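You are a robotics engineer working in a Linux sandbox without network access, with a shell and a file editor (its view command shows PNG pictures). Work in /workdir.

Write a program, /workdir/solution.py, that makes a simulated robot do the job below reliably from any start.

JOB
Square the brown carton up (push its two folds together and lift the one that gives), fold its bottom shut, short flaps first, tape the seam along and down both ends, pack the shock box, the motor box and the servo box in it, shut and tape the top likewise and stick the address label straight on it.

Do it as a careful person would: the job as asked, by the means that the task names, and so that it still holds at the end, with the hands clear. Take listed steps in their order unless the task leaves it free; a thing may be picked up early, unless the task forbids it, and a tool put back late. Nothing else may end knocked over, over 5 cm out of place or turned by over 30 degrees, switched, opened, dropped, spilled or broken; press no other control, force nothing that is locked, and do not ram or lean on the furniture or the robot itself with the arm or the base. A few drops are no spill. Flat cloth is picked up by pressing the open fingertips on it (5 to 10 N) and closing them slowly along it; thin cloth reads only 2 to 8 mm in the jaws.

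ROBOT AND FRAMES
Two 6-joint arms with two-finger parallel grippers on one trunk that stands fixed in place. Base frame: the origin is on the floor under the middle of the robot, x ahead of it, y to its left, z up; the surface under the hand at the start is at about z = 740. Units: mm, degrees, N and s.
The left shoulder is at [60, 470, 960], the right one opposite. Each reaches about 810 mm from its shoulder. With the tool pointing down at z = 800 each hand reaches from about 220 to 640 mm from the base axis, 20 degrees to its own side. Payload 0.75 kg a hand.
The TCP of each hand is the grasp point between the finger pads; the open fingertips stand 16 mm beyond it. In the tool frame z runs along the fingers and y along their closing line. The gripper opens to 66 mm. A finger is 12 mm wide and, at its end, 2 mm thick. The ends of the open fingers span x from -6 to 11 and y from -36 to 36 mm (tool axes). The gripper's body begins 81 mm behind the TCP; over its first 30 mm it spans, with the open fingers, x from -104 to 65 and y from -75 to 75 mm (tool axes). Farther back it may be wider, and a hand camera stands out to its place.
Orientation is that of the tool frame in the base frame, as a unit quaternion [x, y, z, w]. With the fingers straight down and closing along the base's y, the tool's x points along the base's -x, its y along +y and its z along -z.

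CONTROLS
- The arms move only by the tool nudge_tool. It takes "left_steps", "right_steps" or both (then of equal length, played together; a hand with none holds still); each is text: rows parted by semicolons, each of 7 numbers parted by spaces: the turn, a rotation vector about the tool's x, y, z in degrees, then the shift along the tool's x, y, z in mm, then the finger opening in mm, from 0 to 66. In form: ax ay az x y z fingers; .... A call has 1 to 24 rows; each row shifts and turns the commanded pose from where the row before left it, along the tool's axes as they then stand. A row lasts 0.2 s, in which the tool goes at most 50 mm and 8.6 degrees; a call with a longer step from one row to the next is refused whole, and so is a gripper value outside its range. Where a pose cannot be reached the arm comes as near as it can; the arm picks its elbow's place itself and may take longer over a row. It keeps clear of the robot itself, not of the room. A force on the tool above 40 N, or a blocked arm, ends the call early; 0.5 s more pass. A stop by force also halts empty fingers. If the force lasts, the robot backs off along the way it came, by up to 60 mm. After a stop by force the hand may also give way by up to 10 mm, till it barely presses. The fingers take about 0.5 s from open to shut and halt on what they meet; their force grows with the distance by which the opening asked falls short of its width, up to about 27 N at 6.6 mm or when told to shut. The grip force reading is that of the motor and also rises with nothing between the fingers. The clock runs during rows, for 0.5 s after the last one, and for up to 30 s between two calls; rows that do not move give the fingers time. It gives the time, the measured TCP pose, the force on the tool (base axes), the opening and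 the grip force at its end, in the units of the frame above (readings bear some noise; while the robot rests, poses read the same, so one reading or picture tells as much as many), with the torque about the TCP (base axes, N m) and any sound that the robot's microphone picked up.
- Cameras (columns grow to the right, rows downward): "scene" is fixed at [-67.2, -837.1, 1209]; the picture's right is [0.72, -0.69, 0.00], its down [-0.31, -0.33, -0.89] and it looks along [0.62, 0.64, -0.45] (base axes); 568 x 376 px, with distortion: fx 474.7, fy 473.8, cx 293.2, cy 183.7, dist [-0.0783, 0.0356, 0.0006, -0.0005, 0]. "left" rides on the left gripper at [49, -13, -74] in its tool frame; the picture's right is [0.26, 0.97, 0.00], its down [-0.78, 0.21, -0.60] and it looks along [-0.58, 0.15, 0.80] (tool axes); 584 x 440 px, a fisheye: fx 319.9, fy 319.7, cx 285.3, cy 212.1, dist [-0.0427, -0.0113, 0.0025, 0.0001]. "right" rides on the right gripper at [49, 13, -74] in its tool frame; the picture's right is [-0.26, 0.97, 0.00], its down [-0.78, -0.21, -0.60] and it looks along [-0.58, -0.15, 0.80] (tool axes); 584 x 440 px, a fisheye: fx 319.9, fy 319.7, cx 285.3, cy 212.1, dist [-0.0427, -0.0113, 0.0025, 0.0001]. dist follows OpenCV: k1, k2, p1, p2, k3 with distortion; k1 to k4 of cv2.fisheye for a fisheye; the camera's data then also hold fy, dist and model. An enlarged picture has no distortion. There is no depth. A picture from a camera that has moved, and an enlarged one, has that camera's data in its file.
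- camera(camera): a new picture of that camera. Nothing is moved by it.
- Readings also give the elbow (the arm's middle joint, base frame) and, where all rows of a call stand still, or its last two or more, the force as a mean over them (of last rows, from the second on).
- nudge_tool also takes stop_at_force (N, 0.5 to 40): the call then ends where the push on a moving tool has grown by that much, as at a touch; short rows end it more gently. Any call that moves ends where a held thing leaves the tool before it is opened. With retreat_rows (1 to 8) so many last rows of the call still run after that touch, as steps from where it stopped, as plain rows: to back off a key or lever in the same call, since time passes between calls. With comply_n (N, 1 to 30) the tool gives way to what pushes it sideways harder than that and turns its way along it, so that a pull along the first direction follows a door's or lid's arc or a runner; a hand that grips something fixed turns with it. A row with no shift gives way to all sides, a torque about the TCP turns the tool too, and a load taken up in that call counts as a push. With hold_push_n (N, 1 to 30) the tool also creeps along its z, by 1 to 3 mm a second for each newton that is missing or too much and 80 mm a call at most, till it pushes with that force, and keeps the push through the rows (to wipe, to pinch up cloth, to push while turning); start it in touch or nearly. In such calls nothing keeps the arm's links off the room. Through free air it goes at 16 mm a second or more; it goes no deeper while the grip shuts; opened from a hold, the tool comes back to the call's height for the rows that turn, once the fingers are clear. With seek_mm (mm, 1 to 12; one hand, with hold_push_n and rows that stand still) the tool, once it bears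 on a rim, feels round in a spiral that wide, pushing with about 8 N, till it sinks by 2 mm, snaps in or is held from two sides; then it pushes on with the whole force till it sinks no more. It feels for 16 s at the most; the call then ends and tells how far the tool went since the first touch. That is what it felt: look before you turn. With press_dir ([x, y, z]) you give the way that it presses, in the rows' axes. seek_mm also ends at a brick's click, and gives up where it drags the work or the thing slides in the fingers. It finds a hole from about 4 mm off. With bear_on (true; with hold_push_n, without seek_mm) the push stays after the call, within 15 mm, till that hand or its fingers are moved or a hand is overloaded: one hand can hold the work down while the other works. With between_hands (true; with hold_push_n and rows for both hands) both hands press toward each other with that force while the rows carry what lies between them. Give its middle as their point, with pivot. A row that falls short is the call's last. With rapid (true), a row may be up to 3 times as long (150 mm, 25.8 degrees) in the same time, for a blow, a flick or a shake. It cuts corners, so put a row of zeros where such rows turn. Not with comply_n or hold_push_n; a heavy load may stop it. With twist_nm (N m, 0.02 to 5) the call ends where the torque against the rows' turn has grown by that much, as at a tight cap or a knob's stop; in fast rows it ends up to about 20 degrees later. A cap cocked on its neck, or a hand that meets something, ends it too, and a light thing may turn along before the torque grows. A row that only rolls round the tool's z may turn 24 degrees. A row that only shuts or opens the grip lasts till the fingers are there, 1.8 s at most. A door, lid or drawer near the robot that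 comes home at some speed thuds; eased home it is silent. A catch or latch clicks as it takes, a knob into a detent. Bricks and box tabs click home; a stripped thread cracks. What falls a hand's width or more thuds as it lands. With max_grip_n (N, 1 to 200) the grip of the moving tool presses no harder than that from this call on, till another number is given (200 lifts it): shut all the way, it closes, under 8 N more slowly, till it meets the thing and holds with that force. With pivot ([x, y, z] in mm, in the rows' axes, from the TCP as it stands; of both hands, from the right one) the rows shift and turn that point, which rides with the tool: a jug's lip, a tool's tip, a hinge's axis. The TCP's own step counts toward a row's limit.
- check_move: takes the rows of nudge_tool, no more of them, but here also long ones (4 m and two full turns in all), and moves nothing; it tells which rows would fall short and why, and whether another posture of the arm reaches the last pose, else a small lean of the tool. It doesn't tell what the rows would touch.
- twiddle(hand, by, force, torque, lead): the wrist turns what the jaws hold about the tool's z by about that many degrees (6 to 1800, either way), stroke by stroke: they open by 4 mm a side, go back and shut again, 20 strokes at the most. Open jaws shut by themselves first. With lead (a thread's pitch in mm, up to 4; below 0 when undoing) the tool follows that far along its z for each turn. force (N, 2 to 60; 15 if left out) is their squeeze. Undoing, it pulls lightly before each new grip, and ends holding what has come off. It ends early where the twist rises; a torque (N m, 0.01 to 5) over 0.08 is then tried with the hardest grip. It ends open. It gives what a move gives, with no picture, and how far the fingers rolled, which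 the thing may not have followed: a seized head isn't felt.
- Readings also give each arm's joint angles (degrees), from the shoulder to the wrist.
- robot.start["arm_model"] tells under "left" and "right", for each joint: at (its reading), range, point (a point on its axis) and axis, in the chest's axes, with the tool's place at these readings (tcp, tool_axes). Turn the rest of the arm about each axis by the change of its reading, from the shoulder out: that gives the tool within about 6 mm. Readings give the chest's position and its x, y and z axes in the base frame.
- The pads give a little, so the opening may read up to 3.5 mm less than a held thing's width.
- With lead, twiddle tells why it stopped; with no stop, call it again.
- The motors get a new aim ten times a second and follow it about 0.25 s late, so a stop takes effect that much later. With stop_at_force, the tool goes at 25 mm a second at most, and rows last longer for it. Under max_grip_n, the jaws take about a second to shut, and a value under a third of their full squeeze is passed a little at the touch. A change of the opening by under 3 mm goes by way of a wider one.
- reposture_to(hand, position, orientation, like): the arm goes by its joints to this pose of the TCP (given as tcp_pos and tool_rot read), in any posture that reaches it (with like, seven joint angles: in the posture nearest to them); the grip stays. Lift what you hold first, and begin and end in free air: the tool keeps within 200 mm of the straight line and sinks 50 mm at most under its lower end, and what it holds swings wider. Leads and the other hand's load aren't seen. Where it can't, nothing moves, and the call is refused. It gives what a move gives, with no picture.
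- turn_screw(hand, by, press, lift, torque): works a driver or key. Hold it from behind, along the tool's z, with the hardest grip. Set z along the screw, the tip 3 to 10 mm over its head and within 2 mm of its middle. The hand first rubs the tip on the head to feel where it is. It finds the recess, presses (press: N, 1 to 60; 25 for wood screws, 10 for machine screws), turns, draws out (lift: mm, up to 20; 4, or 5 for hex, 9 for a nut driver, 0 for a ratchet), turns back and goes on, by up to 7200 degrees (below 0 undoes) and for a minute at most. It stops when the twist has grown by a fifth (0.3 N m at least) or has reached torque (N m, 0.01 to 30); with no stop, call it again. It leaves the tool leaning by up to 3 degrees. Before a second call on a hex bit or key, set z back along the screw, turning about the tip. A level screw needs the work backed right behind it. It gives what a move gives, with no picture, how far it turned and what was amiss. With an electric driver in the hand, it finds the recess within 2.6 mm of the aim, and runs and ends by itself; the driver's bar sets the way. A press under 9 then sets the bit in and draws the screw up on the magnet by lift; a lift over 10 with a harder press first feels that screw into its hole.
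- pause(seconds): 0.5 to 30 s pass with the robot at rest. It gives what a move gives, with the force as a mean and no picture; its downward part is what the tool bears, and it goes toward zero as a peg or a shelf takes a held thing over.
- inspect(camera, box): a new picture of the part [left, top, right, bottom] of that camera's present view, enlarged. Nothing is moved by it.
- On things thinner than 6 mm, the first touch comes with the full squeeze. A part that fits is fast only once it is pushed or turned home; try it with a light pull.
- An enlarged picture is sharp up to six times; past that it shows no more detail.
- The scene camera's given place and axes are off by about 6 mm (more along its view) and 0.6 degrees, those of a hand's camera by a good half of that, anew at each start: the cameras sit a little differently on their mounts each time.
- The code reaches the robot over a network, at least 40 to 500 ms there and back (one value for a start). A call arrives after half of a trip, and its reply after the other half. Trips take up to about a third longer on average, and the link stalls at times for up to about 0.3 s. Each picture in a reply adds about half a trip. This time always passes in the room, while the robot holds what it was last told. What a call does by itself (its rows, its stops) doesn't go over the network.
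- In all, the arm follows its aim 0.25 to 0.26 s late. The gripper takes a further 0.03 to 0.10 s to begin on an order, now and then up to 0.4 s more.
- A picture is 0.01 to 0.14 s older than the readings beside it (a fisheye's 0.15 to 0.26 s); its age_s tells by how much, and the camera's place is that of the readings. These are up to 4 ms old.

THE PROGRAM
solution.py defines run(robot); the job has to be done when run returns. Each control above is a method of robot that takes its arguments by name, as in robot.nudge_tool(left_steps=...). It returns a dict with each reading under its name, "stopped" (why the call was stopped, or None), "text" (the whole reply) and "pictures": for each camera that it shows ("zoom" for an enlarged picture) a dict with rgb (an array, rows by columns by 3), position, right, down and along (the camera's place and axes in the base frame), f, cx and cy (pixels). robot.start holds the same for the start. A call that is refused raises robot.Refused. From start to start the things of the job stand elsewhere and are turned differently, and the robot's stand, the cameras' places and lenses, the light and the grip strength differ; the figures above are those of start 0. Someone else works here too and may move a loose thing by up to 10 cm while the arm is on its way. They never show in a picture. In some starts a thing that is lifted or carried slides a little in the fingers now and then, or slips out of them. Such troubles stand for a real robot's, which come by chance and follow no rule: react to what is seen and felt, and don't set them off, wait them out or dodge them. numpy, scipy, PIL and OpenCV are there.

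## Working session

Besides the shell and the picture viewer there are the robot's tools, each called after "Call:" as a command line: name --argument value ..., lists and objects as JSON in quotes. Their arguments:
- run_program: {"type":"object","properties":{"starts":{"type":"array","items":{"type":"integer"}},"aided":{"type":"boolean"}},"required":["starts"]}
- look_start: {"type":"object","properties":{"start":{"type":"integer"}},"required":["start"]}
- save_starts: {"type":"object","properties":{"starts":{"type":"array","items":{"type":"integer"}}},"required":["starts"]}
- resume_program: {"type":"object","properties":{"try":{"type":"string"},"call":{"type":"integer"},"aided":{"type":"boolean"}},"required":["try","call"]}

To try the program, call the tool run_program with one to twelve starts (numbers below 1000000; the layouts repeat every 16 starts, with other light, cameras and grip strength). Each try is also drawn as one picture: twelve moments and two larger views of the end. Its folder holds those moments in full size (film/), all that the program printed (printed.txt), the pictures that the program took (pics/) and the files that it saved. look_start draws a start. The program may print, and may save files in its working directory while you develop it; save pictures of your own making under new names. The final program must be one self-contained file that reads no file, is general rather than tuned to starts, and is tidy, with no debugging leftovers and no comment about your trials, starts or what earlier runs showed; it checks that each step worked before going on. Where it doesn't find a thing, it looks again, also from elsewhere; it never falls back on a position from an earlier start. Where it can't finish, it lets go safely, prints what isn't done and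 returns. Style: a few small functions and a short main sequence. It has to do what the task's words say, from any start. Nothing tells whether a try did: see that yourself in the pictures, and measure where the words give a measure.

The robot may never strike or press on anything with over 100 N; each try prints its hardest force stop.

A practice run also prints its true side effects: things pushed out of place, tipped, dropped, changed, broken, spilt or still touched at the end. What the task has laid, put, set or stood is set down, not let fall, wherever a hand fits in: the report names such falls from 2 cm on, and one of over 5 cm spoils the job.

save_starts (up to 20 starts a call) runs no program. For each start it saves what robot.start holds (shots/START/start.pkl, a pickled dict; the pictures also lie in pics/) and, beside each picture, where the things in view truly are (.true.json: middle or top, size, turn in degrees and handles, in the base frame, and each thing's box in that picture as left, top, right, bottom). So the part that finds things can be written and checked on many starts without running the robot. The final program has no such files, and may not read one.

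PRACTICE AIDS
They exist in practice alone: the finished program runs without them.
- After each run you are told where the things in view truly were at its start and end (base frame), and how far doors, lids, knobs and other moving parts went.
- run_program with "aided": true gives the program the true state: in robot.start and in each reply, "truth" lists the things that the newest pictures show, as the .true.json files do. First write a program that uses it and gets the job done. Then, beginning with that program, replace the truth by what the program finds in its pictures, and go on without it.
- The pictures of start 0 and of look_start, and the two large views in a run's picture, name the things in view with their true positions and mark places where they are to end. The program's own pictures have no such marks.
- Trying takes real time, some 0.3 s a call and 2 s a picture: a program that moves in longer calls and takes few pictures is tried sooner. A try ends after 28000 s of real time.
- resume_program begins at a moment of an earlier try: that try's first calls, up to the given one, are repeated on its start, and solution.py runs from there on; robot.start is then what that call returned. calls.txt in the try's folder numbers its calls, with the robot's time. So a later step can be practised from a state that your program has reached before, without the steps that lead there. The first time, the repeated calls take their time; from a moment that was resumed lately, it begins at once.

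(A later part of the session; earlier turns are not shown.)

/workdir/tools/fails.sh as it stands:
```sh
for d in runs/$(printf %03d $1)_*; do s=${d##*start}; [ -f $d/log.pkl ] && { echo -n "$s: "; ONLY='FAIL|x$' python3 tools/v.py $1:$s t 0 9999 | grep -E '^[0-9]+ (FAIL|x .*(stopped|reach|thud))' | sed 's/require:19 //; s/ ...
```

```bash
cd /workdir; GAM=53 python3 tools/dry.py | cut -c1-220 | grep -v "^pack:" | tail -n +2 | head -30
```

```text
stick_label:1244 0 | L/merit=0:0 15:1;
travel:291 stick_label:1259 841 | L/JUMP=[ 53 43 66 70 1 -11]@7;
bend_long_f:901 fold_long_f:931 841 | R/rail/gun=9:0;
fold_long_f:931 841 | R/rail/gun=9:0;
bend_long_flap:896 fold_long_flaps:935 0 | R/merit=9:3;
bend_long_f:898 fold_long_f:935 841 | R/wrist/leaflet=9:5;
bend_long_f:901 fold_long_f:935 841 | R/rail/gun=9:5;
fold_long_f:938 841 | R/rail/gun=9:5;
pressing:739 pinch_upper_flap:775 0 | L/merit=15:0;
pinch_upper:785 square_up:807 None | L/finger/motor=15:1; L/LIMIT=[ 69 69 42 -39 30 53]@15;
pinch_upper:786 square_up:807 None | L/LIMIT=[ 69 69 46 -38 31 53]@15; L/finger/motor=15:1;
pinch_upper:799 square_up:807 None | L/LIMIT=[ 69 69 45 -38 31 53]@15; L/finger/motor=15:1;
stick_label:1258 841 | L/LIMIT=[ 56 68 51 71 -37 33]@15;
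```

Call:
run_program --starts '[3215,3203,3204,3200,3207,3214,3201,3205,3208,3212,3209,3213]' --aided true

```text
start 3215: the program ran to its end; ended at 2108 s after 683 calls; force stops 0; side effects: none; picture: runs/071_start3215/film.png
truly, at the start (base frame, mm): shock box middle [464.0, -8.0, 758.0], turned -81.0 degrees; brown carton inside top [443.0, -324.0, 818.0], turned -84.0 degrees; motor box middle [395.0, -80.0, 767.0], turned -81.0 degrees; servo box middle [376.0, 35.0, 762.0], turned -81.0 degrees; address label middle [611.0, -78.0, 815.0], turned -91.0 degrees; brown carton front bottom flap middle [399.0, -329.0, 742.0], turned to 0.0 degrees (shut 90.0, open 0.0); brown carton left bottom flap middle [400.0, -299.0, 748.0], turned to 0.0 degrees (shut 90.0, open 0.0); brown carton back bottom flap middle [415.0, -478.0, 751.0], turned to 0.0 degrees (shut 90.0, open 0.0); brown carton left wall middle [485.0, -290.0, 748.0], turned to 2.0 degrees (shut 90.0, open 0.0); brown carton back wall middle [503.0, -469.0, 751.0], turned to 178.0 degrees (shut 90.0, open 0.0); brown carton left top flap middle [569.0, -281.0, 748.0], turned to 0.0 degrees (shut 90.0, open 0.0); brown carton front top flap middle [576.0, -311.0, 742.0], turned to 0.0 degrees (shut 90.0, open 0.0); brown carton back top flap middle [592.0, -460.0, 751.0], turned to 0.0 degrees (shut 90.0, open 0.0); red tape gun middle [503.0, -643.0, 769.0], turned 1.0 degrees; spares board middle [424.0, -24.0, 743.0], turned -81.0 degrees
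truly, at the end (base frame, mm): brown carton middle [426.0, -231.0, 792.0], turned -69.0 degrees; address label middle [611.0, -78.0, 815.0], turned -91.0 degrees; brown carton right top flap middle [379.0, -325.0, 838.0], turned to 91.6 degrees (shut 90.0, open 0.0); brown carton back top flap middle [320.0, -276.0, 843.0], turned to 90.3 degrees (shut 90.0, open 0.0); brown carton right wall middle [394.0, -360.0, 792.0], turned to 88.6 degrees (shut 90.0, open 0.0); brown carton front top flap middle [391.0, -245.0, 843.0], turned to 90.3 degrees (shut 90.0, open 0.0)
truly, parts that move: brown carton front bottom flap turns from 90 (shut) to 0 (open) degrees: 0 at the start, -3.1 to 90.4 on the way, 90 at the end; brown carton left bottom flap turns from 90 (shut) to 0 (open) degrees: 0 at the start, 0 to 155.2 on the way, 89.7 at the end; brown carton back bottom flap turns from 90 (shut) to 0 (open) degrees: 0 at the start, -56.8 to 90.4 on the way, 90 at the end; brown carton left wall turns from 90 (shut) to 0 (open) degrees: 2 at the start, 2 to 135 on the way, 88.6 at the end; brown carton back wall turns from 90 (shut) to 0 (open) degrees: 178 at the start, 45 to 178 on the way, 91.4 at the end; brown carton left top flap turns from 90 (shut) to 0 (open) degrees: 0 at the start, -71.2 to 141.1 on the way, 90 at the end; brown carton front top flap turns from 90 (shut) to 0 (open) degrees: 0 at the start, -108.6 to 90.4 on the way, 90.3 at the end; brown carton back top flap turns from 90 (shut) to 0 (open) degrees: 0 at the start, -21.8 to 90.4 on the way, 90.3 at the end

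start 3203: the simulator could not run this start; take another

start 3204: the simulator could not run this start; take another

start 3200: the program ran to its end; ended at 801 s after 311 calls; force stops 0; side effects: none; picture: runs/071_start3200/film.png
truly, at the start (base frame, mm): brown carton middle [462.0, -292.0, 742.0], turned -91.0 degrees; shock box middle [380.0, 93.0, 758.0], turned -168.0 degrees; brown carton inside top [417.0, -292.0, 818.0], turned -91.0 degrees; motor box middle [304.0, 158.0, 767.0], turned -168.0 degrees; servo box middle [418.0, 183.0, 762.0], turned -168.0 degrees; address label middle [492.0, -67.0, 815.0], turned -84.0 degrees; spares board middle [361.0, 132.0, 743.0], turned -168.0 degrees; brown carton front bottom flap middle [373.0, -291.0, 742.0], turned to 0.0 degrees (shut 90.0, open 0.0); brown carton left bottom flap middle [377.0, -261.0, 748.0], turned to 0.0 degrees (shut 90.0, open 0.0); brown carton left wall middle [462.0, -262.0, 748.0], turned to 2.0 degrees (shut 90.0, open 0.0); brown carton back bottom flap middle [371.0, -441.0, 751.0], turned to 0.0 degrees (shut 90.0, open 0.0); brown carton back wall middle [459.0, -442.0, 751.0], turned to 178.0 degrees (shut 90.0, open 0.0); label feeder middle [518.0, -64.0, 777.0], turned -84.0 degrees; brown carton left top flap middle [547.0, -264.0, 748.0], turned to 0.0 degrees (shut 90.0, open 0.0); brown carton front top flap middle [550.0, -294.0, 742.0], turned to 0.0 degrees (shut 90.0, open 0.0); brown carton back top flap middle [548.0, -444.0, 751.0], turned to 0.0 degrees (shut 90.0, open 0.0)
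truly, at the end (base frame, mm): brown carton middle [277.0, -306.0, 866.0], turned -66.0 degrees; shock box middle [380.0, 93.0, 758.0], turned -168.0 degrees; brown carton inside top [347.0, -275.0, 911.0], turned -66.0 degrees; motor box middle [304.0, 158.0, 767.0], turned -168.0 degrees; servo box middle [418.0, 183.0, 762.0], turned -168.0 degrees; address label middle [492.0, -67.0, 815.0], turned -84.0 degrees; brown carton left bottom flap middle [319.0, -216.0, 911.0], turned to 93.3 degrees (shut 90.0, open 0.0); brown carton front bottom flap middle [305.0, -294.0, 940.0], turned to 53.3 degrees (shut 90.0, open 0.0); brown carton back bottom flap middle [392.0, -262.0, 940.0], turned to 53.3 degrees (shut 90.0, open 0.0); brown carton left wall middle [305.0, -180.0, 866.0], turned to 87.4 degrees (shut 90.0, open 0.0); brown carton right bottom flap middle [377.0, -340.0, 913.0], turned to 91.0 degrees (shut 90.0, open 0.0); brown carton back wall middle [420.0, -250.0, 866.0], turned to 92.6 degrees (shut 90.0, open 0.0); brown carton left top flap middle [305.0, -180.0, 782.0], turned to 0.1 degrees (shut 90.0, open 0.0); brown carton right wall middle [392.0, -375.0, 866.0], turned to 87.4 degrees (shut 90.0, open 0.0); brown carton front top flap middle [277.0, -306.0, 778.0], turned to 0.8 degrees (shut 90.0, open 0.0); brown carton back top flap middle [419.0, -250.0, 778.0], turned to 0.7 degrees (shut 90.0, open 0.0)
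truly, parts that move: brown carton front bottom flap turns from 90 (shut) to 0 (open) degrees: 0 at the start, -2.7 to 90.4 on the way, 53.3 at the end; brown carton left bottom flap turns from 90 (shut) to 0 (open) degrees: 0 at the start, 0 to 155.5 on the way, 93.3 at the end; brown carton left wall turns from 90 (shut) to 0 (open) degrees: 2 at the start, 2 to 135 on the way, 87.4 at the end; brown carton back bottom flap turns from 90 (shut) to 0 (open) degrees: 0 at the start, -53 to 90.3 on the way, 53.3 at the end; brown carton back wall turns from 90 (shut) to 0 (open) degrees: 178 at the start, 45 to 178 on the way, 92.6 at the end; brown carton left top flap turns from 90 (shut) to 0 (open) degrees: 0 at the start, -0.1 to 0.2 on the way, 0.1 at the end; brown carton front top flap turns from 90 (shut) to 0 (open) degrees: 0 at the start, -3.7 to 2.2 on the way, 0.8 at the end; brown carton back top flap turns from 90 (shut) to 0 (open) degrees: 0 at the start, 0 to 5.4 on the way, 0.7 at the end

start 3207: the program ran to its end; ended at 1329 s after 515 calls; force stops 0; side effects: none; picture: runs/071_start3207/film.png
truly, at the start (base frame, mm): brown carton middle [464.0, -270.0, 742.0], turned -45.0 degrees; shock box middle [330.0, 169.0, 758.0], turned 78.0 degrees; brown carton inside top [432.0, -301.0, 818.0], turned -45.0 degrees; motor box middle [421.0, 211.0, 767.0], turned 78.0 degrees; servo box middle [397.0, 97.0, 762.0], turned 78.0 degrees; address label middle [592.0, -30.0, 815.0], turned -87.0 degrees; brown carton left wall middle [443.0, -249.0, 748.0], turned to 2.0 degrees (shut 90.0, open 0.0); brown carton left bottom flap middle [383.0, -308.0, 748.0], turned to 0.0 degrees (shut 90.0, open 0.0); brown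 carton front bottom flap middle [401.0, -332.0, 742.0], turned to 0.0 degrees (shut 90.0, open 0.0); spares board middle [374.0, 170.0, 743.0], turned 78.0 degrees; brown carton left top flap middle [504.0, -189.0, 748.0], turned to 0.0 degrees (shut 90.0, open 0.0); brown carton front top flap middle [527.0, -208.0, 742.0], turned to 0.0 degrees (shut 90.0, open 0.0); brown carton back wall middle [569.0, -377.0, 751.0], turned to 178.0 degrees (shut 90.0, open 0.0); brown carton back bottom flap middle [506.0, -439.0, 751.0], turned to 0.0 degrees (shut 90.0, open 0.0); brown carton back top flap middle [633.0, -315.0, 751.0], turned to 0.0 degrees (shut 90.0, open 0.0); red tape gun middle [448.0, -562.0, 769.0], turned -3.0 degrees
truly, at the end (base frame, mm): brown carton middle [445.0, -197.0, 792.0], turned -62.0 degrees; address label middle [391.0, -222.0, 845.0], turned -153.0 degrees; brown carton left top flap middle [347.0, -174.0, 839.0], turned to 90.0 degrees (shut 90.0, open 0.0); brown carton right top flap middle [410.0, -296.0, 838.0], turned to 91.8 degrees (shut 90.0, open 0.0); brown carton left wall middle [328.0, -141.0, 792.0], turned to 88.6 degrees (shut 90.0, open 0.0); brown carton right wall middle [429.0, -329.0, 792.0], turned to 88.6 degrees (shut 90.0, open 0.0); brown carton front top flap middle [412.0, -216.0, 843.0], turned to 90.3 degrees (shut 90.0, open 0.0); brown carton back top flap middle [345.0, -255.0, 843.0], turned to 89.9 degrees (shut 90.0, open 0.0); red tape gun middle [432.0, -609.0, 769.0], turned -3.0 degrees; brown carton back wall middle [312.0, -273.0, 792.0], turned to 91.4 degrees (shut 90.0, open 0.0); spares board middle [374.0, 170.0, 743.0], turned 78.0 degrees; brown carton left bottom flap middle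 [347.0, -174.0, 745.0], turned to 89.7 degrees (shut 90.0, open 0.0); label feeder middle [618.0, -29.0, 777.0], turned -87.0 degrees; brown carton front bottom flap middle [412.0, -216.0, 742.0], turned to 90.0 degrees (shut 90.0, open 0.0); brown carton back bottom flap middle [345.0, -255.0, 742.0], turned to 90.0 degrees (shut 90.0, open 0.0)
truly, parts that move: brown carton left wall turns from 90 (shut) to 0 (open) degrees: 2 at the start, 2 to 135 on the way, 88.6 at the end; brown carton left bottom flap turns from 90 (shut) to 0 (open) degrees: 0 at the start, 0 to 156.7 on the way, 89.7 at the end; brown carton front bottom flap turns from 90 (shut) to 0 (open) degrees: 0 at the start, -1.9 to 90.4 on the way, 90 at the end; brown carton left top flap turns from 90 (shut) to 0 (open) degrees: 0 at the start, -72.7 to 141.2 on the way, 90 at the end; brown carton front top flap turns from 90 (shut) to 0 (open) degrees: 0 at the start, -111.9 to 90.4 on the way, 90.3 at the end; brown carton back wall turns from 90 (shut) to 0 (open) degrees: 178 at the start, 45 to 178 on the way, 91.4 at the end; brown carton back bottom flap turns from 90 (shut) to 0 (open) degrees: 0 at the start, -54.3 to 90.4 on the way, 90 at the end; brown carton back top flap turns from 90 (shut) to 0 (open) degrees: 0 at the start, -22 to 90.4 on the way, 89.9 at the end

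start 3214: the program ran to its end; ended at 625 s after 266 calls; force stops 0; side effects: none; picture: runs/071_start3214/film.png
truly, at the start (base frame, mm): brown carton middle [458.0, -222.0, 742.0], turned -84.0 degrees; shock box middle [360.0, 155.0, 758.0], turned 93.0 degrees; brown carton inside top [413.0, -227.0, 818.0], turned -84.0 degrees; motor box middle [437.0, 219.0, 767.0], turned 93.0 degrees; servo box middle [442.0, 103.0, 762.0], turned 93.0 degrees; address label middle [551.0, -11.0, 815.0], turned -93.0 degrees; spares board middle [401.0, 167.0, 743.0], turned 93.0 degrees; brown carton left bottom flap middle [370.0, -201.0, 748.0], turned to 0.0 degrees (shut 90.0, open 0.0); brown carton front bottom flap middle [369.0, -231.0, 742.0], turned to 0.0 degrees (shut 90.0, open 0.0); brown carton left wall middle [455.0, -192.0, 748.0], turned to 2.0 degrees (shut 90.0, open 0.0); label feeder middle [577.0, -13.0, 777.0], turned -93.0 degrees; brown carton back bottom flap middle [385.0, -381.0, 751.0], turned to 0.0 degrees (shut 90.0, open 0.0); brown carton back wall middle [473.0, -371.0, 751.0], turned to 178.0 degrees (shut 90.0, open 0.0); brown carton left top flap middle [539.0, -184.0, 748.0], turned to 0.0 degrees (shut 90.0, open 0.0); brown carton front top flap middle [546.0, -213.0, 742.0], turned to 0.0 degrees (shut 90.0, open 0.0); brown carton back top flap middle [562.0, -362.0, 751.0], turned to 0.0 degrees (shut 90.0, open 0.0)
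truly, at the end (base frame, mm): brown carton middle [291.0, -259.0, 866.0], turned -62.0 degrees; shock box middle [360.0, 155.0, 758.0], turned 93.0 degrees; brown carton inside top [359.0, -222.0, 911.0], turned -62.0 degrees; motor box middle [437.0, 219.0, 767.0], turned 93.0 degrees; servo box middle [442.0, 103.0, 762.0], turned 93.0 degrees; address label middle [551.0, -11.0, 815.0], turned -93.0 degrees; brown carton left bottom flap middle [326.0, -165.0, 912.0], turned to 91.2 degrees (shut 90.0, open 0.0); brown carton front bottom flap middle [325.0, -241.0, 917.0], turned to 90.3 degrees (shut 90.0, open 0.0); brown carton back bottom flap middle [396.0, -210.0, 917.0], turned to 90.4 degrees (shut 90.0, open 0.0); brown carton left wall middle [310.0, -131.0, 866.0], turned to 87.5 degrees (shut 90.0, open 0.0); brown carton right bottom flap middle [394.0, -285.0, 912.0], turned to 92.0 degrees (shut 90.0, open 0.0); brown carton back wall middle [429.0, -192.0, 866.0], turned to 92.5 degrees (shut 90.0, open 0.0); brown carton right wall middle [411.0, -319.0, 866.0], turned to 87.5 degrees (shut 90.0, open 0.0); brown carton left top flap middle [310.0, -132.0, 782.0], turned to 1.3 degrees (shut 90.0, open 0.0); brown carton front top flap middle [292.0, -258.0, 778.0], turned to 1.4 degrees (shut 90.0, open 0.0); brown carton back top flap middle [429.0, -192.0, 778.0], turned to 0.7 degrees (shut 90.0, open 0.0)
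truly, parts that move: brown carton left bottom flap turns from 90 (shut) to 0 (open) degrees: 0 at the start, 0 to 152.8 on the way, 91.2 at the end; brown carton front bottom flap turns from 90 (shut) to 0 (open) degrees: 0 at the start, -3.1 to 90.4 on the way, 90.3 at the end; brown carton left wall turns from 90 (shut) to 0 (open) degrees: 2 at the start, 2 to 135 on the way, 87.5 at the end; brown carton back bottom flap turns from 90 (shut) to 0 (open) degrees: 0 at the start, -54.9 to 90.4 on the way, 90.4 at the end; brown carton back wall turns from 90 (shut) to 0 (open) degrees: 178 at the start, 45 to 178 on the way, 92.5 at the end; brown carton left top flap turns from 90 (shut) to 0 (open) degrees: 0 at the start, 0 to 1.3 on the way, 1.3 at the end; brown carton front top flap turns from 90 (shut) to 0 (open) degrees: 0 at the start, 0 to 2.2 on the way, 1.4 at the end; brown carton back top flap turns from 90 (shut) to 0 (open) degrees: 0 at the start, -0.5 to 1.8 on the way, 0.7 at the end

start 3201: the program ran to its end; ended at 1794 s after 664 calls; force stops 0; side effects: none; picture: runs/071_start3201/film.png
truly, at the start (base frame, mm): brown carton middle [375.0, -240.0, 742.0], turned -90.0 degrees; shock box middle [379.0, 163.0, 758.0], turned -76.0 degrees; brown carton inside top [330.0, -240.0, 818.0], turned -90.0 degrees; motor box middle [317.0, 85.0, 767.0], turned -76.0 degrees; servo box middle [288.0, 197.0, 762.0], turned -76.0 degrees; address label middle [494.0, -15.0, 815.0], turned -90.0 degrees; brown carton back wall middle [375.0, -390.0, 751.0], turned to 178.0 degrees (shut 90.0, open 0.0); brown carton back top flap middle [464.0, -390.0, 751.0], turned to 0.0 degrees (shut 90.0, open 0.0); brown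 carton left wall middle [375.0, -210.0, 748.0], turned to 2.0 degrees (shut 90.0, open 0.0); brown carton front top flap middle [464.0, -240.0, 742.0], turned to 0.0 degrees (shut 90.0, open 0.0); brown carton left top flap middle [460.0, -210.0, 748.0], turned to 0.0 degrees (shut 90.0, open 0.0); brown carton back bottom flap middle [286.0, -390.0, 751.0], turned to 0.0 degrees (shut 90.0, open 0.0); brown carton front bottom flap middle [286.0, -240.0, 742.0], turned to 0.0 degrees (shut 90.0, open 0.0); brown carton left bottom flap middle [290.0, -210.0, 748.0], turned to 0.0 degrees (shut 90.0, open 0.0); spares board middle [341.0, 143.0, 743.0], turned -76.0 degrees; label feeder middle [520.0, -15.0, 777.0], turned -90.0 degrees
truly, at the end (base frame, mm): brown carton middle [408.0, -161.0, 792.0], turned -64.0 degrees; shock box middle [368.0, -256.0, 759.0], turned -159.0 degrees; address label middle [353.0, -186.0, 845.0], turned -155.0 degrees; brown carton right top flap middle [403.0, -325.0, 831.0], turned to -101.9 degrees (shut 90.0, open 0.0); brown carton left top flap middle [310.0, -133.0, 837.0], turned to 93.2 degrees (shut 90.0, open 0.0); brown carton right wall middle [386.0, -292.0, 792.0], turned to 88.6 degrees (shut 90.0, open 0.0); brown carton left wall middle [293.0, -99.0, 792.0], turned to 88.6 degrees (shut 90.0, open 0.0); brown carton front top flap middle [373.0, -177.0, 843.0], turned to 90.5 degrees (shut 90.0, open 0.0); brown carton back top flap middle [305.0, -214.0, 843.0], turned to 90.5 degrees (shut 90.0, open 0.0); spares board middle [341.0, 143.0, 743.0], turned -76.0 degrees; label feeder middle [520.0, -15.0, 777.0], turned -90.0 degrees; red tape gun middle [414.0, -631.0, 769.0], turned -1.0 degrees; brown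 carton back wall middle [271.0, -230.0, 792.0], turned to 91.4 degrees (shut 90.0, open 0.0); brown carton front bottom flap middle [373.0, -177.0, 742.0], turned to 90.0 degrees (shut 90.0, open 0.0); brown carton back bottom flap middle [305.0, -214.0, 742.0], turned to 90.0 degrees (shut 90.0, open 0.0); carton leaflet middle [745.0, -310.0, 873.0], turned -90.0 degrees
truly, parts that move: brown carton back wall turns from 90 (shut) to 0 (open) degrees: 178 at the start, 45 to 178 on the way, 91.4 at the end; brown carton back top flap turns from 90 (shut) to 0 (open) degrees: 0 at the start, -22.1 to 91.2 on the way, 90.5 at the end; brown carton left wall turns from 90 (shut) to 0 (open) degrees: 2 at the start, 2 to 135 on the way, 88.6 at the end; brown carton front top flap turns from 90 (shut) to 0 (open) degrees: 0 at the start, -112.3 to 90.8 on the way, 90.5 at the end; brown carton left top flap turns from 90 (shut) to 0 (open) degrees: 0 at the start, -72.2 to 141.2 on the way, 93.2 at the end; brown carton back bottom flap turns from 90 (shut) to 0 (open) degrees: 0 at the start, -54.7 to 90.3 on the way, 90 at the end; brown carton front bottom flap turns from 90 (shut) to 0 (open) degrees: 0 at the start, -2.3 to 90.4 on the way, 90 at the end; brown carton left bottom flap turns from 90 (shut) to 0 (open) degrees: 0 at the start, 0 to 155.8 on the way, 89.7 at the end

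start 3205: the program ran to its end; ended at 1553 s after 506 calls; force stops 0; side effects: shock box was let fall 3 cm into its place; servo box was let fall 3 cm into its place; picture: runs/071_start3205/film.png
truly, at the start (base frame, mm): brown carton middle [436.0, -188.0, 742.0], turned -95.0 degrees; shock box middle [460.0, 75.0, 758.0], turned -92.0 degrees; brown carton inside top [391.0, -184.0, 818.0], turned -95.0 degrees; motor box middle [378.0, 18.0, 767.0], turned -92.0 degrees; servo box middle [382.0, 134.0, 762.0], turned -92.0 degrees; address label middle [569.0, 11.0, 815.0], turned -101.0 degrees; spares board middle [418.0, 67.0, 743.0], turned -92.0 degrees; brown carton left bottom flap middle [354.0, -151.0, 748.0], turned to 0.0 degrees (shut 90.0, open 0.0); brown carton front bottom flap middle [347.0, -180.0, 742.0], turned to 0.0 degrees (shut 90.0, open 0.0); brown carton left wall middle [438.0, -158.0, 748.0], turned to 2.0 degrees (shut 90.0, open 0.0); brown carton back bottom flap middle [334.0, -330.0, 751.0], turned to 0.0 degrees (shut 90.0, open 0.0); brown carton back wall middle [422.0, -338.0, 751.0], turned to 178.0 degrees (shut 90.0, open 0.0); brown carton left top flap middle [523.0, -166.0, 748.0], turned to 0.0 degrees (shut 90.0, open 0.0); brown carton front top flap middle [524.0, -196.0, 742.0], turned to 0.0 degrees (shut 90.0, open 0.0); brown carton back top flap middle [511.0, -346.0, 751.0], turned to 0.0 degrees (shut 90.0, open 0.0); label feeder middle [595.0, 6.0, 777.0], turned -101.0 degrees
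truly, at the end (base frame, mm): brown carton middle [439.0, -232.0, 792.0], turned -65.0 degrees; address label middle [384.0, -259.0, 848.0], turned -156.0 degrees; brown carton left top flap middle [342.0, -203.0, 839.0], turned to 90.0 degrees (shut 90.0, open 0.0); brown carton right top flap middle [398.0, -329.0, 839.0], turned to 90.1 degrees (shut 90.0, open 0.0); brown carton left wall middle [325.0, -169.0, 792.0], turned to 88.5 degrees (shut 90.0, open 0.0); brown carton front top flap middle [404.0, -248.0, 843.0], turned to 90.3 degrees (shut 90.0, open 0.0); brown carton right wall middle [415.0, -363.0, 792.0], turned to 88.5 degrees (shut 90.0, open 0.0); brown carton back top flap middle [336.0, -284.0, 843.0], turned to 89.6 degrees (shut 90.0, open 0.0); red tape gun middle [490.0, -564.0, 769.0], turned 5.0 degrees; spares board middle [418.0, 67.0, 743.0], turned -92.0 degrees; brown carton back wall middle [301.0, -300.0, 792.0], turned to 91.5 degrees (shut 90.0, open 0.0); label feeder middle [595.0, 6.0, 777.0], turned -101.0 degrees
truly, parts that move: brown carton left bottom flap turns from 90 (shut) to 0 (open) degrees: 0 at the start, 0 to 152.7 on the way, 89.7 at the end; brown carton front bottom flap turns from 90 (shut) to 0 (open) degrees: 0 at the start, -2.3 to 90.4 on the way, 90 at the end; brown carton left wall turns from 90 (shut) to 0 (open) degrees: 2 at the start, 2 to 135 on the way, 88.5 at the end; brown carton back bottom flap turns from 90 (shut) to 0 (open) degrees: 0 at the start, -57 to 90.4 on the way, 90 at the end; brown carton back wall turns from 90 (shut) to 0 (open) degrees: 178 at the start, 45 to 178 on the way, 91.5 at the end; brown carton left top flap turns from 90 (shut) to 0 (open) degrees: 0 at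 the start, -72.8 to 141.1 on the way, 90 at the end; brown carton front top flap turns from 90 (shut) to 0 (open) degrees: 0 at the start, -9.5 to 90.4 on the way, 90.3 at the end; brown carton back top flap turns from 90 (shut) to 0 (open) degrees: 0 at the start, -20.5 to 90.3 on the way, 89.6 at the end

start 3208: the program ran to its end; ended at 1438 s after 503 calls; force stops 0; side effects: none; picture: runs/071_start3208/film.png
truly, at the start (base frame, mm): brown carton middle [513.0, -172.0, 742.0], turned -85.0 degrees; shock box middle [344.0, 198.0, 758.0], turned 66.0 degrees; brown carton inside top [468.0, -175.0, 818.0], turned -85.0 degrees; motor box middle [441.0, 221.0, 767.0], turned 66.0 degrees; servo box middle [394.0, 115.0, 762.0], turned 66.0 degrees; address label middle [569.0, 78.0, 815.0], turned -99.0 degrees; spares board middle [386.0, 190.0, 743.0], turned 66.0 degrees; brown carton left bottom flap middle [426.0, -149.0, 748.0], turned to 0.0 degrees (shut 90.0, open 0.0); brown carton front bottom flap middle [424.0, -179.0, 742.0], turned to 0.0 degrees (shut 90.0, open 0.0); label feeder middle [595.0, 74.0, 777.0], turned -99.0 degrees; brown carton back bottom flap middle [437.0, -328.0, 751.0], turned to 0.0 degrees (shut 90.0, open 0.0); brown carton left wall middle [510.0, -142.0, 748.0], turned to 2.0 degrees (shut 90.0, open 0.0); brown carton back wall middle [525.0, -321.0, 751.0], turned to 178.0 degrees (shut 90.0, open 0.0); orange t-shirt middle [670.0, 284.0, 775.0], its own corners (two of the hem, then the upper outer ends) [[674.0, 365.0, 742.0], [693.0, 289.0, 741.0], [572.0, 268.0, 741.0], [743.0, 345.0, 743.0]], the middle of its top edge [617.0, 192.0, 742.0], 17% lying open; brown carton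 left top flap middle [595.0, -134.0, 748.0], turned to 0.0 degrees (shut 90.0, open 0.0); brown carton front top flap middle [601.0, -164.0, 742.0], turned to 0.0 degrees (shut 90.0, open 0.0)
truly, at the end (base frame, mm): brown carton middle [439.0, -189.0, 792.0], turned -61.0 degrees; address label middle [387.0, -211.0, 847.0], turned -152.0 degrees; brown carton right top flap middle [406.0, -288.0, 838.0], turned to 92.0 degrees (shut 90.0, open 0.0); brown carton left top flap middle [341.0, -167.0, 838.0], turned to 91.8 degrees (shut 90.0, open 0.0); red tape gun middle [450.0, -519.0, 769.0], turned 5.0 degrees; brown carton right wall middle [425.0, -321.0, 792.0], turned to 88.6 degrees (shut 90.0, open 0.0); brown carton left wall middle [321.0, -134.0, 792.0], turned to 88.6 degrees (shut 90.0, open 0.0); brown carton back top flap middle [340.0, -248.0, 843.0], turned to 89.6 degrees (shut 90.0, open 0.0); brown carton front top flap middle [406.0, -207.0, 843.0], turned to 90.4 degrees (shut 90.0, open 0.0); brown carton back wall middle [307.0, -266.0, 792.0], turned to 91.4 degrees (shut 90.0, open 0.0); spares board middle [386.0, 190.0, 743.0], turned 66.0 degrees; label feeder middle [595.0, 74.0, 777.0], turned -99.0 degrees
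truly, parts that move: brown carton left bottom flap turns from 90 (shut) to 0 (open) degrees: 0 at the start, 0 to 159.3 on the way, 89.7 at the end; brown carton front bottom flap turns from 90 (shut) to 0 (open) degrees: 0 at the start, -1.8 to 90.5 on the way, 90 at the end; brown carton back bottom flap turns from 90 (shut) to 0 (open) degrees: 0 at the start, -57.5 to 90.4 on the way, 90 at the end; brown carton left wall turns from 90 (shut) to 0 (open) degrees: 2 at the start, 2 to 135 on the way, 88.6 at the end; brown carton back wall turns from 90 (shut) to 0 (open) degrees: 178 at the start, 45 to 178 on the way, 91.4 at the end; brown carton left top flap turns from 90 (shut) to 0 (open) degrees: 0 at the start, -73.6 to 141.3 on the way, 91.8 at the end; brown carton front top flap turns from 90 (shut) to 0 (open) degrees: 0 at the start, -112.4 to 90.5 on the way, 90.4 at the end; brown carton back top flap turns from 90 (shut) to 0 (open) degrees: 0 at the start, -21.9 to 90.4 on the way, 89.6 at the end

start 3212: the program ran to its end; ended at 2116 s after 732 calls; force stops 0; side effects: none; picture: runs/071_start3212/film.png
truly, at the start (base frame, mm): brown carton middle [410.0, -236.0, 742.0], turned -73.0 degrees; shock box middle [421.0, 56.0, 758.0], turned -105.0 degrees; brown carton inside top [367.0, -249.0, 818.0], turned -73.0 degrees; motor box middle [328.0, 19.0, 767.0], turned -105.0 degrees; servo box middle [359.0, 131.0, 762.0], turned -105.0 degrees; address label middle [559.0, -17.0, 815.0], turned -75.0 degrees; brown carton back wall middle [454.0, -379.0, 751.0], turned to 178.0 degrees (shut 90.0, open 0.0); brown carton back bottom flap middle [370.0, -406.0, 751.0], turned to 0.0 degrees (shut 90.0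, open 0.0); brown carton back top flap middle [539.0, -353.0, 751.0], turned to 0.0 degrees (shut 90.0, open 0.0); brown carton left wall middle [401.0, -208.0, 748.0], turned to 2.0 degrees (shut 90.0, open 0.0); brown carton front bottom flap middle [325.0, -263.0, 742.0], turned to 0.0 degrees (shut 90.0, open 0.0); brown carton front top flap middle [495.0, -210.0, 742.0], turned to 0.0 degrees (shut 90.0, open 0.0); brown carton left bottom flap middle [320.0, -233.0, 748.0], turned to 0.0 degrees (shut 90.0, open 0.0); brown carton left top flap middle [482.0, -182.0, 748.0], turned to 0.0 degrees (shut 90.0, open 0.0); spares board middle [378.0, 57.0, 743.0], turned -105.0 degrees; red tape gun middle [446.0, -610.0, 769.0], turned 2.0 degrees
truly, at the end (base frame, mm): brown carton middle [409.0, -190.0, 792.0], turned -69.0 degrees; address label middle [559.0, -17.0, 815.0], turned -75.0 degrees; brown carton left top flap middle [314.0, -154.0, 839.0], turned to 90.7 degrees (shut 90.0, open 0.0); brown carton front top flap middle [373.0, -204.0, 843.0], turned to 90.3 degrees (shut 90.0, open 0.0); brown carton back top flap middle [302.0, -234.0, 843.0], turned to 90.4 degrees (shut 90.0, open 0.0); brown carton right top flap middle [361.0, -283.0, 838.0], turned to 91.5 degrees (shut 90.0, open 0.0); brown carton left wall middle [299.0, -119.0, 792.0], turned to 88.9 degrees (shut 90.0, open 0.0); brown carton back wall middle [266.0, -247.0, 792.0], turned to 91.1 degrees (shut 90.0, open 0.0); brown carton right wall middle [375.0, -319.0, 792.0], turned to 88.9 degrees (shut 90.0, open 0.0); spares board middle [378.0, 57.0, 743.0], turned -105.0 degrees; red tape gun middle [459.0, -608.0, 769.0], turned 1.0 degrees; label feeder middle [585.0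, -11.0, 777.0], turned -75.0 degrees
truly, parts that move: brown carton back wall turns from 90 (shut) to 0 (open) degrees: 178 at the start, 45 to 178 on the way, 91.1 at the end; brown carton back bottom flap turns from 90 (shut) to 0 (open) degrees: 0 at the start, -53.7 to 90.6 on the way, 90 at the end; brown carton back top flap turns from 90 (shut) to 0 (open) degrees: 0 at the start, -22 to 90.4 on the way, 90.4 at the end; brown carton left wall turns from 90 (shut) to 0 (open) degrees: 2 at the start, 2 to 135 on the way, 88.9 at the end; brown carton front bottom flap turns from 90 (shut) to 0 (open) degrees: 0 at the start, -3.6 to 90.5 on the way, 90 at the end; brown carton front top flap turns from 90 (shut) to 0 (open) degrees: 0 at the start, -110.8 to 90.4 on the way, 90.3 at the end; brown carton left bottom flap turns from 90 (shut) to 0 (open) degrees: 0 at the start, 0 to 154.6 on the way, 89.7 at the end; brown carton left top flap turns from 90 (shut) to 0 (open) degrees: 0 at the start, -74.4 to 141.1 on the way, 90.7 at the end

start 3209: the program ran to its end; ended at 1153 s after 398 calls; force stops 2, the hardest at 48 N; side effects: shock pack was dropped, not set down; shock box was let fall 6 cm into its place; picture: runs/071_start3209/film.png
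truly, at the start (base frame, mm): brown carton middle [398.0, -119.0, 742.0], turned -89.0 degrees; shock box middle [346.0, 209.0, 758.0], turned 100.0 degrees; brown carton inside top [353.0, -120.0, 818.0], turned -89.0 degrees; motor box middle [415.0, 282.0, 767.0], turned 100.0 degrees; servo box middle [435.0, 168.0, 762.0], turned 100.0 degrees; address label middle [581.0, 99.0, 815.0], turned -93.0 degrees; spares board middle [386.0, 226.0, 743.0], turned 100.0 degrees; label feeder middle [607.0, 98.0, 777.0], turned -93.0 degrees; brown carton left wall middle [397.0, -89.0, 748.0], turned to 2.0 degrees (shut 90.0, open 0.0); brown carton left bottom flap middle [312.0, -91.0, 748.0], turned to 0.0 degrees (shut 90.0, open 0.0); brown carton front bottom flap middle [309.0, -121.0, 742.0], turned to 0.0 degrees (shut 90.0, open 0.0); brown carton left top flap middle [482.0, -88.0, 748.0], turned to 0.0 degrees (shut 90.0, open 0.0); brown carton back bottom flap middle [312.0, -271.0, 751.0], turned to 0.0 degrees (shut 90.0, open 0.0); brown carton front top flap middle [486.0, -118.0, 742.0], turned to 0.0 degrees (shut 90.0, open 0.0); brown carton back wall middle [401.0, -269.0, 751.0], turned to 178.0 degrees (shut 90.0, open 0.0); orange t-shirt middle [670.0, 334.0, 775.0], its own corners (two of the hem, then the upper outer ends) [[675.0, 415.0, 742.0], [693.0, 339.0, 741.0], [572.0, 318.0, 741.0], [743.0, 395.0, 743.0]], the middle of its top edge [618.0, 242.0, 742.0], 17% lying open
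truly, at the end (base frame, mm): brown carton middle [496.0, -397.0, 792.0], turned -74.0 degrees; shock box middle [417.0, -249.0, 752.0], turned 31.0 degrees; brown carton inside top [422.0, -418.0, 748.0], turned -74.0 degrees; motor box middle [415.0, 282.0, 767.0], turned 100.0 degrees; servo box middle [435.0, 168.0, 762.0], turned 100.0 degrees; address label middle [581.0, 99.0, 815.0], turned -93.0 degrees; brown carton back top flap middle [345.0, -447.0, 881.0], turned to -8.7 degrees (shut 90.0, open 0.0); brown carton left top flap middle [395.0, -321.0, 878.0], turned to 4.5 degrees (shut 90.0, open 0.0); brown carton right top flap middle [462.0, -549.0, 867.0], turned to -43.9 degrees (shut 90.0, open 0.0); label feeder middle [607.0, 98.0, 777.0], turned -93.0 degrees; spares board middle [386.0, 226.0, 743.0], turned 100.0 degrees; brown carton left wall middle [394.0, -319.0, 793.0], turned to 87.4 degrees (shut 90.0, open 0.0); brown carton back wall middle [350.0, -446.0, 793.0], turned to 92.6 degrees (shut 90.0, open 0.0); brown carton front top flap middle [530.0, -388.0, 859.0], turned to -65.7 degrees (shut 90.0, open 0.0); brown carton right wall middle [453.0, -524.0, 793.0], turned to 87.4 degrees (shut 90.0, open 0.0)
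truly, parts that move: brown carton left wall turns from 90 (shut) to 0 (open) degrees: 2 at the start, 2 to 135 on the way, 87.4 at the end; brown carton left bottom flap turns from 90 (shut) to 0 (open) degrees: 0 at the start, 0 to 159 on the way, 92.2 at the end; brown carton front bottom flap turns from 90 (shut) to 0 (open) degrees: 0 at the start, -1.7 to 90.5 on the way, 90 at the end; brown carton left top flap turns from 90 (shut) to 0 (open) degrees: 0 at the start, -73.5 to 18.3 on the way, 4.5 at the end; brown carton back bottom flap turns from 90 (shut) to 0 (open) degrees: 0 at the start, -56.5 to 90.4 on the way, 89.7 at the end; brown carton front top flap turns from 90 (shut) to 0 (open) degrees: 0 at the start, -112.5 to 3.1 on the way, -65.7 at the end; brown carton back wall turns from 90 (shut) to 0 (open) degrees: 178 at the start, 45 to 178 on the way, 92.6 at the end; brown carton back top flap turns from 90 (shut) to 0 (open) degrees: 0 at the start, -21.6 to 4.2 on the way, -8.7 at the end

start 3213: the program ran to its end; ended at 1410 s after 454 calls; force stops 0; side effects: none; picture: runs/071_start3213/film.png
truly, at the start (base frame, mm): brown carton middle [463.0, -220.0, 742.0], turned -103.0 degrees; shock box middle [393.0, 105.0, 758.0], turned -76.0 degrees; brown carton inside top [419.0, -210.0, 818.0], turned -103.0 degrees; motor box middle [330.0, 27.0, 767.0], turned -76.0 degrees; servo box middle [302.0, 140.0, 762.0], turned -76.0 degrees; address label middle [544.0, 35.0, 815.0], turned -90.0 degrees; brown carton left bottom flap middle [386.0, -172.0, 748.0], turned to 0.0 degrees (shut 90.0, open 0.0); spares board middle [355.0, 85.0, 743.0], turned -76.0 degrees; brown carton front bottom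 flap middle [376.0, -200.0, 742.0], turned to 0.0 degrees (shut 90.0, open 0.0); brown carton left wall middle [469.0, -191.0, 748.0], turned to 2.0 degrees (shut 90.0, open 0.0); brown carton back bottom flap middle [342.0, -347.0, 751.0], turned to 0.0 degrees (shut 90.0, open 0.0); brown carton back wall middle [429.0, -366.0, 751.0], turned to 178.0 degrees (shut 90.0, open 0.0); brown carton left top flap middle [552.0, -210.0, 748.0], turned to 0.0 degrees (shut 90.0, open 0.0); brown carton front top flap middle [549.0, -240.0, 742.0], turned to 0.0 degrees (shut 90.0, open 0.0); label feeder middle [570.0, 35.0, 777.0], turned -90.0 degrees; brown carton back top flap middle [516.0, -386.0, 751.0], turned to 0.0 degrees (shut 90.0, open 0.0)
truly, at the end (base frame, mm): brown carton middle [434.0, -219.0, 792.0], turned -64.0 degrees; address label middle [377.0, -238.0, 847.0], turned -155.0 degrees; brown carton right top flap middle [395.0, -316.0, 838.0], turned to 92.2 degrees (shut 90.0, open 0.0); brown carton left top flap middle [335.0, -192.0, 837.0], turned to 92.6 degrees (shut 90.0, open 0.0); brown carton right wall middle [412.0, -350.0, 792.0], turned to 89.1 degrees (shut 90.0, open 0.0); brown carton left wall middle [318.0, -158.0, 792.0], turned to 89.1 degrees (shut 90.0, open 0.0); brown carton back top flap middle [331.0, -272.0, 843.0], turned to 89.6 degrees (shut 90.0, open 0.0); brown carton front top flap middle [399.0, -236.0, 843.0], turned to 90.5 degrees (shut 90.0, open 0.0); red tape gun middle [456.0, -576.0, 769.0], turned 6.0 degrees; spares board middle [355.0, 85.0, 743.0], turned -76.0 degrees; brown carton back wall middle [296.0, -288.0, 792.0], turned to 90.9 degrees (shut 90.0, open 0.0); label feeder middle [570.0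, 35.0, 777.0], turned -90.0 degrees
truly, parts that move: brown carton left bottom flap turns from 90 (shut) to 0 (open) degrees: 0 at the start, 0 to 155.9 on the way, 89.7 at the end; brown carton front bottom flap turns from 90 (shut) to 0 (open) degrees: 0 at the start, -2.9 to 90.5 on the way, 90 at the end; brown carton left wall turns from 90 (shut) to 0 (open) degrees: 2 at the start, 2 to 135 on the way, 89.1 at the end; brown carton back bottom flap turns from 90 (shut) to 0 (open) degrees: 0 at the start, -55.9 to 90.7 on the way, 90 at the end; brown carton back wall turns from 90 (shut) to 0 (open) degrees: 178 at the start, 45 to 178 on the way, 90.9 at the end; brown carton left top flap turns from 90 (shut) to 0 (open) degrees: 0 at the start, -72.3 to 141.2 on the way, 92.6 at the end; brown carton front top flap turns from 90 (shut) to 0 (open) degrees: 0 at the start, -108.1 to 90.5 on the way, 90.5 at the end; brown carton back top flap turns from 90 (shut) to 0 (open) degrees: 0 at the start, -21.2 to 90.4 on the way, 89.6 at the end
```

```bash
cd /workdir; bash tools/fails.sh 71 110
```

```text
3200: 156 tape_right_e:1049 tape_seam:1116 ('the tape does not take on the right end',);202 tape_right_e:1049 tape_seam:1116 ('the tape does not take on the right end',);248 tape_right_e:1049 tape_seam:1116 ('the tape does not take on the right end',);294 tape_right_e:1049 tape_seam:1116 ('the tape does not take on the right end',);310 main:0 ('tape the bottom',);
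3201: 251 take_box:1174 ('the shock box is out of reach',);437 tape_lid:1057 ('the tape does not take on the seam',);485 tape_right_e:1049 tape_seam:1116 ('the tape does not take on the right end',);533 tape_right_e:1049 tape_seam:1116 ('the tape does not take on the right end',);613 x travel:291 stick_label:1259 left hand out of reach, approached as far as the arm can: row 18 (row 18: jo;614 check_reply:287 travel:291 ('a hand cannot reach its place',);
3205: 404 tape_right_e:1049 tape_seam:1116 ('the tape does not take on the right end',);
3207: 76 slide_into_r:768 pinch_upper_:774 ('the flat carton does not slide',);
3208: 232 spread_far_f:978 ('the far flap has sprung back',);
3209: 148 tape_lid:1057 ('the tape does not take on the seam',);294 check_hold:307 ('the right hand does not hold the shock box',);324 x pack:1229 stopped in row 20 (right hand): the force on the tool passed its limit at 48 N (the readings a;325 check_reply:281 pack:1229 ('stopped in row 20 (right hand): the force on the tool passed its limit at 48 N;362 x take_box:1176 pack:1225 stopped in row 7 (right hand): the force on the tool passed its limit at 44 N (t;363 check_reply:281 take_box:1176 ('stopped in row 7 (right hand): the force on the tool passed its limit at 4;388 take_box:1174 ('the shock box is out of reach',);397 main:0 ('pack the shock box',);
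3212: 176 tape_seam:1122 ('the tape has a gap',);244 tape_seam:1122 ('the tape has a gap',);535 tape_right_e:1049 tape_seam:1116 ('the tape does not take on the right end',);587 tape_left_en:1078 ('the tape does not take on the left end',);655 tape_left_en:1078 ('the tape does not take on the left end',);715 tape_right_e:1049 tape_seam:1116 ('the tape does not take on the right end',);731 main:0 ('tape the top',);
3213: 
3214: 148 tape_lid:1057 ('the tape does not take on the seam',);188 tape_lid:1057 ('the tape does not take on the seam',);211 x take_gun:1025 tape_seam:1114 stopped in row 16 (right hand): the held thing left the tool; the commanded;213 check_reply:281 take_gun:1025 ('stopped in row 16 (right hand): the held thing left the tool; the commande;249 tape_right_e:1049 tape_seam:1116 ('the tape does not take on the right end',);265 main:0 ('tape the bottom',);
3215: 401 tape_right_e:1049 tape_seam:1116 ('the tape does not take on the right end',);447 tape_right_e:1049 tape_seam:1116 ('the tape does not take on the right end',);527 x travel:291 stick_label:1256 left hand out of reach, approached as far as the arm can: row 18 (row 18: th;528 check_reply:287 travel:291 ('a hand cannot reach its place',);575 stick_label:1273 ('the label is not on the carton',);624 stick_label:1273 ('the label is not on the carton',);673 stick_label:1273 ('the label is not on the carton',);682 main:0 ('stick the label on',);
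```

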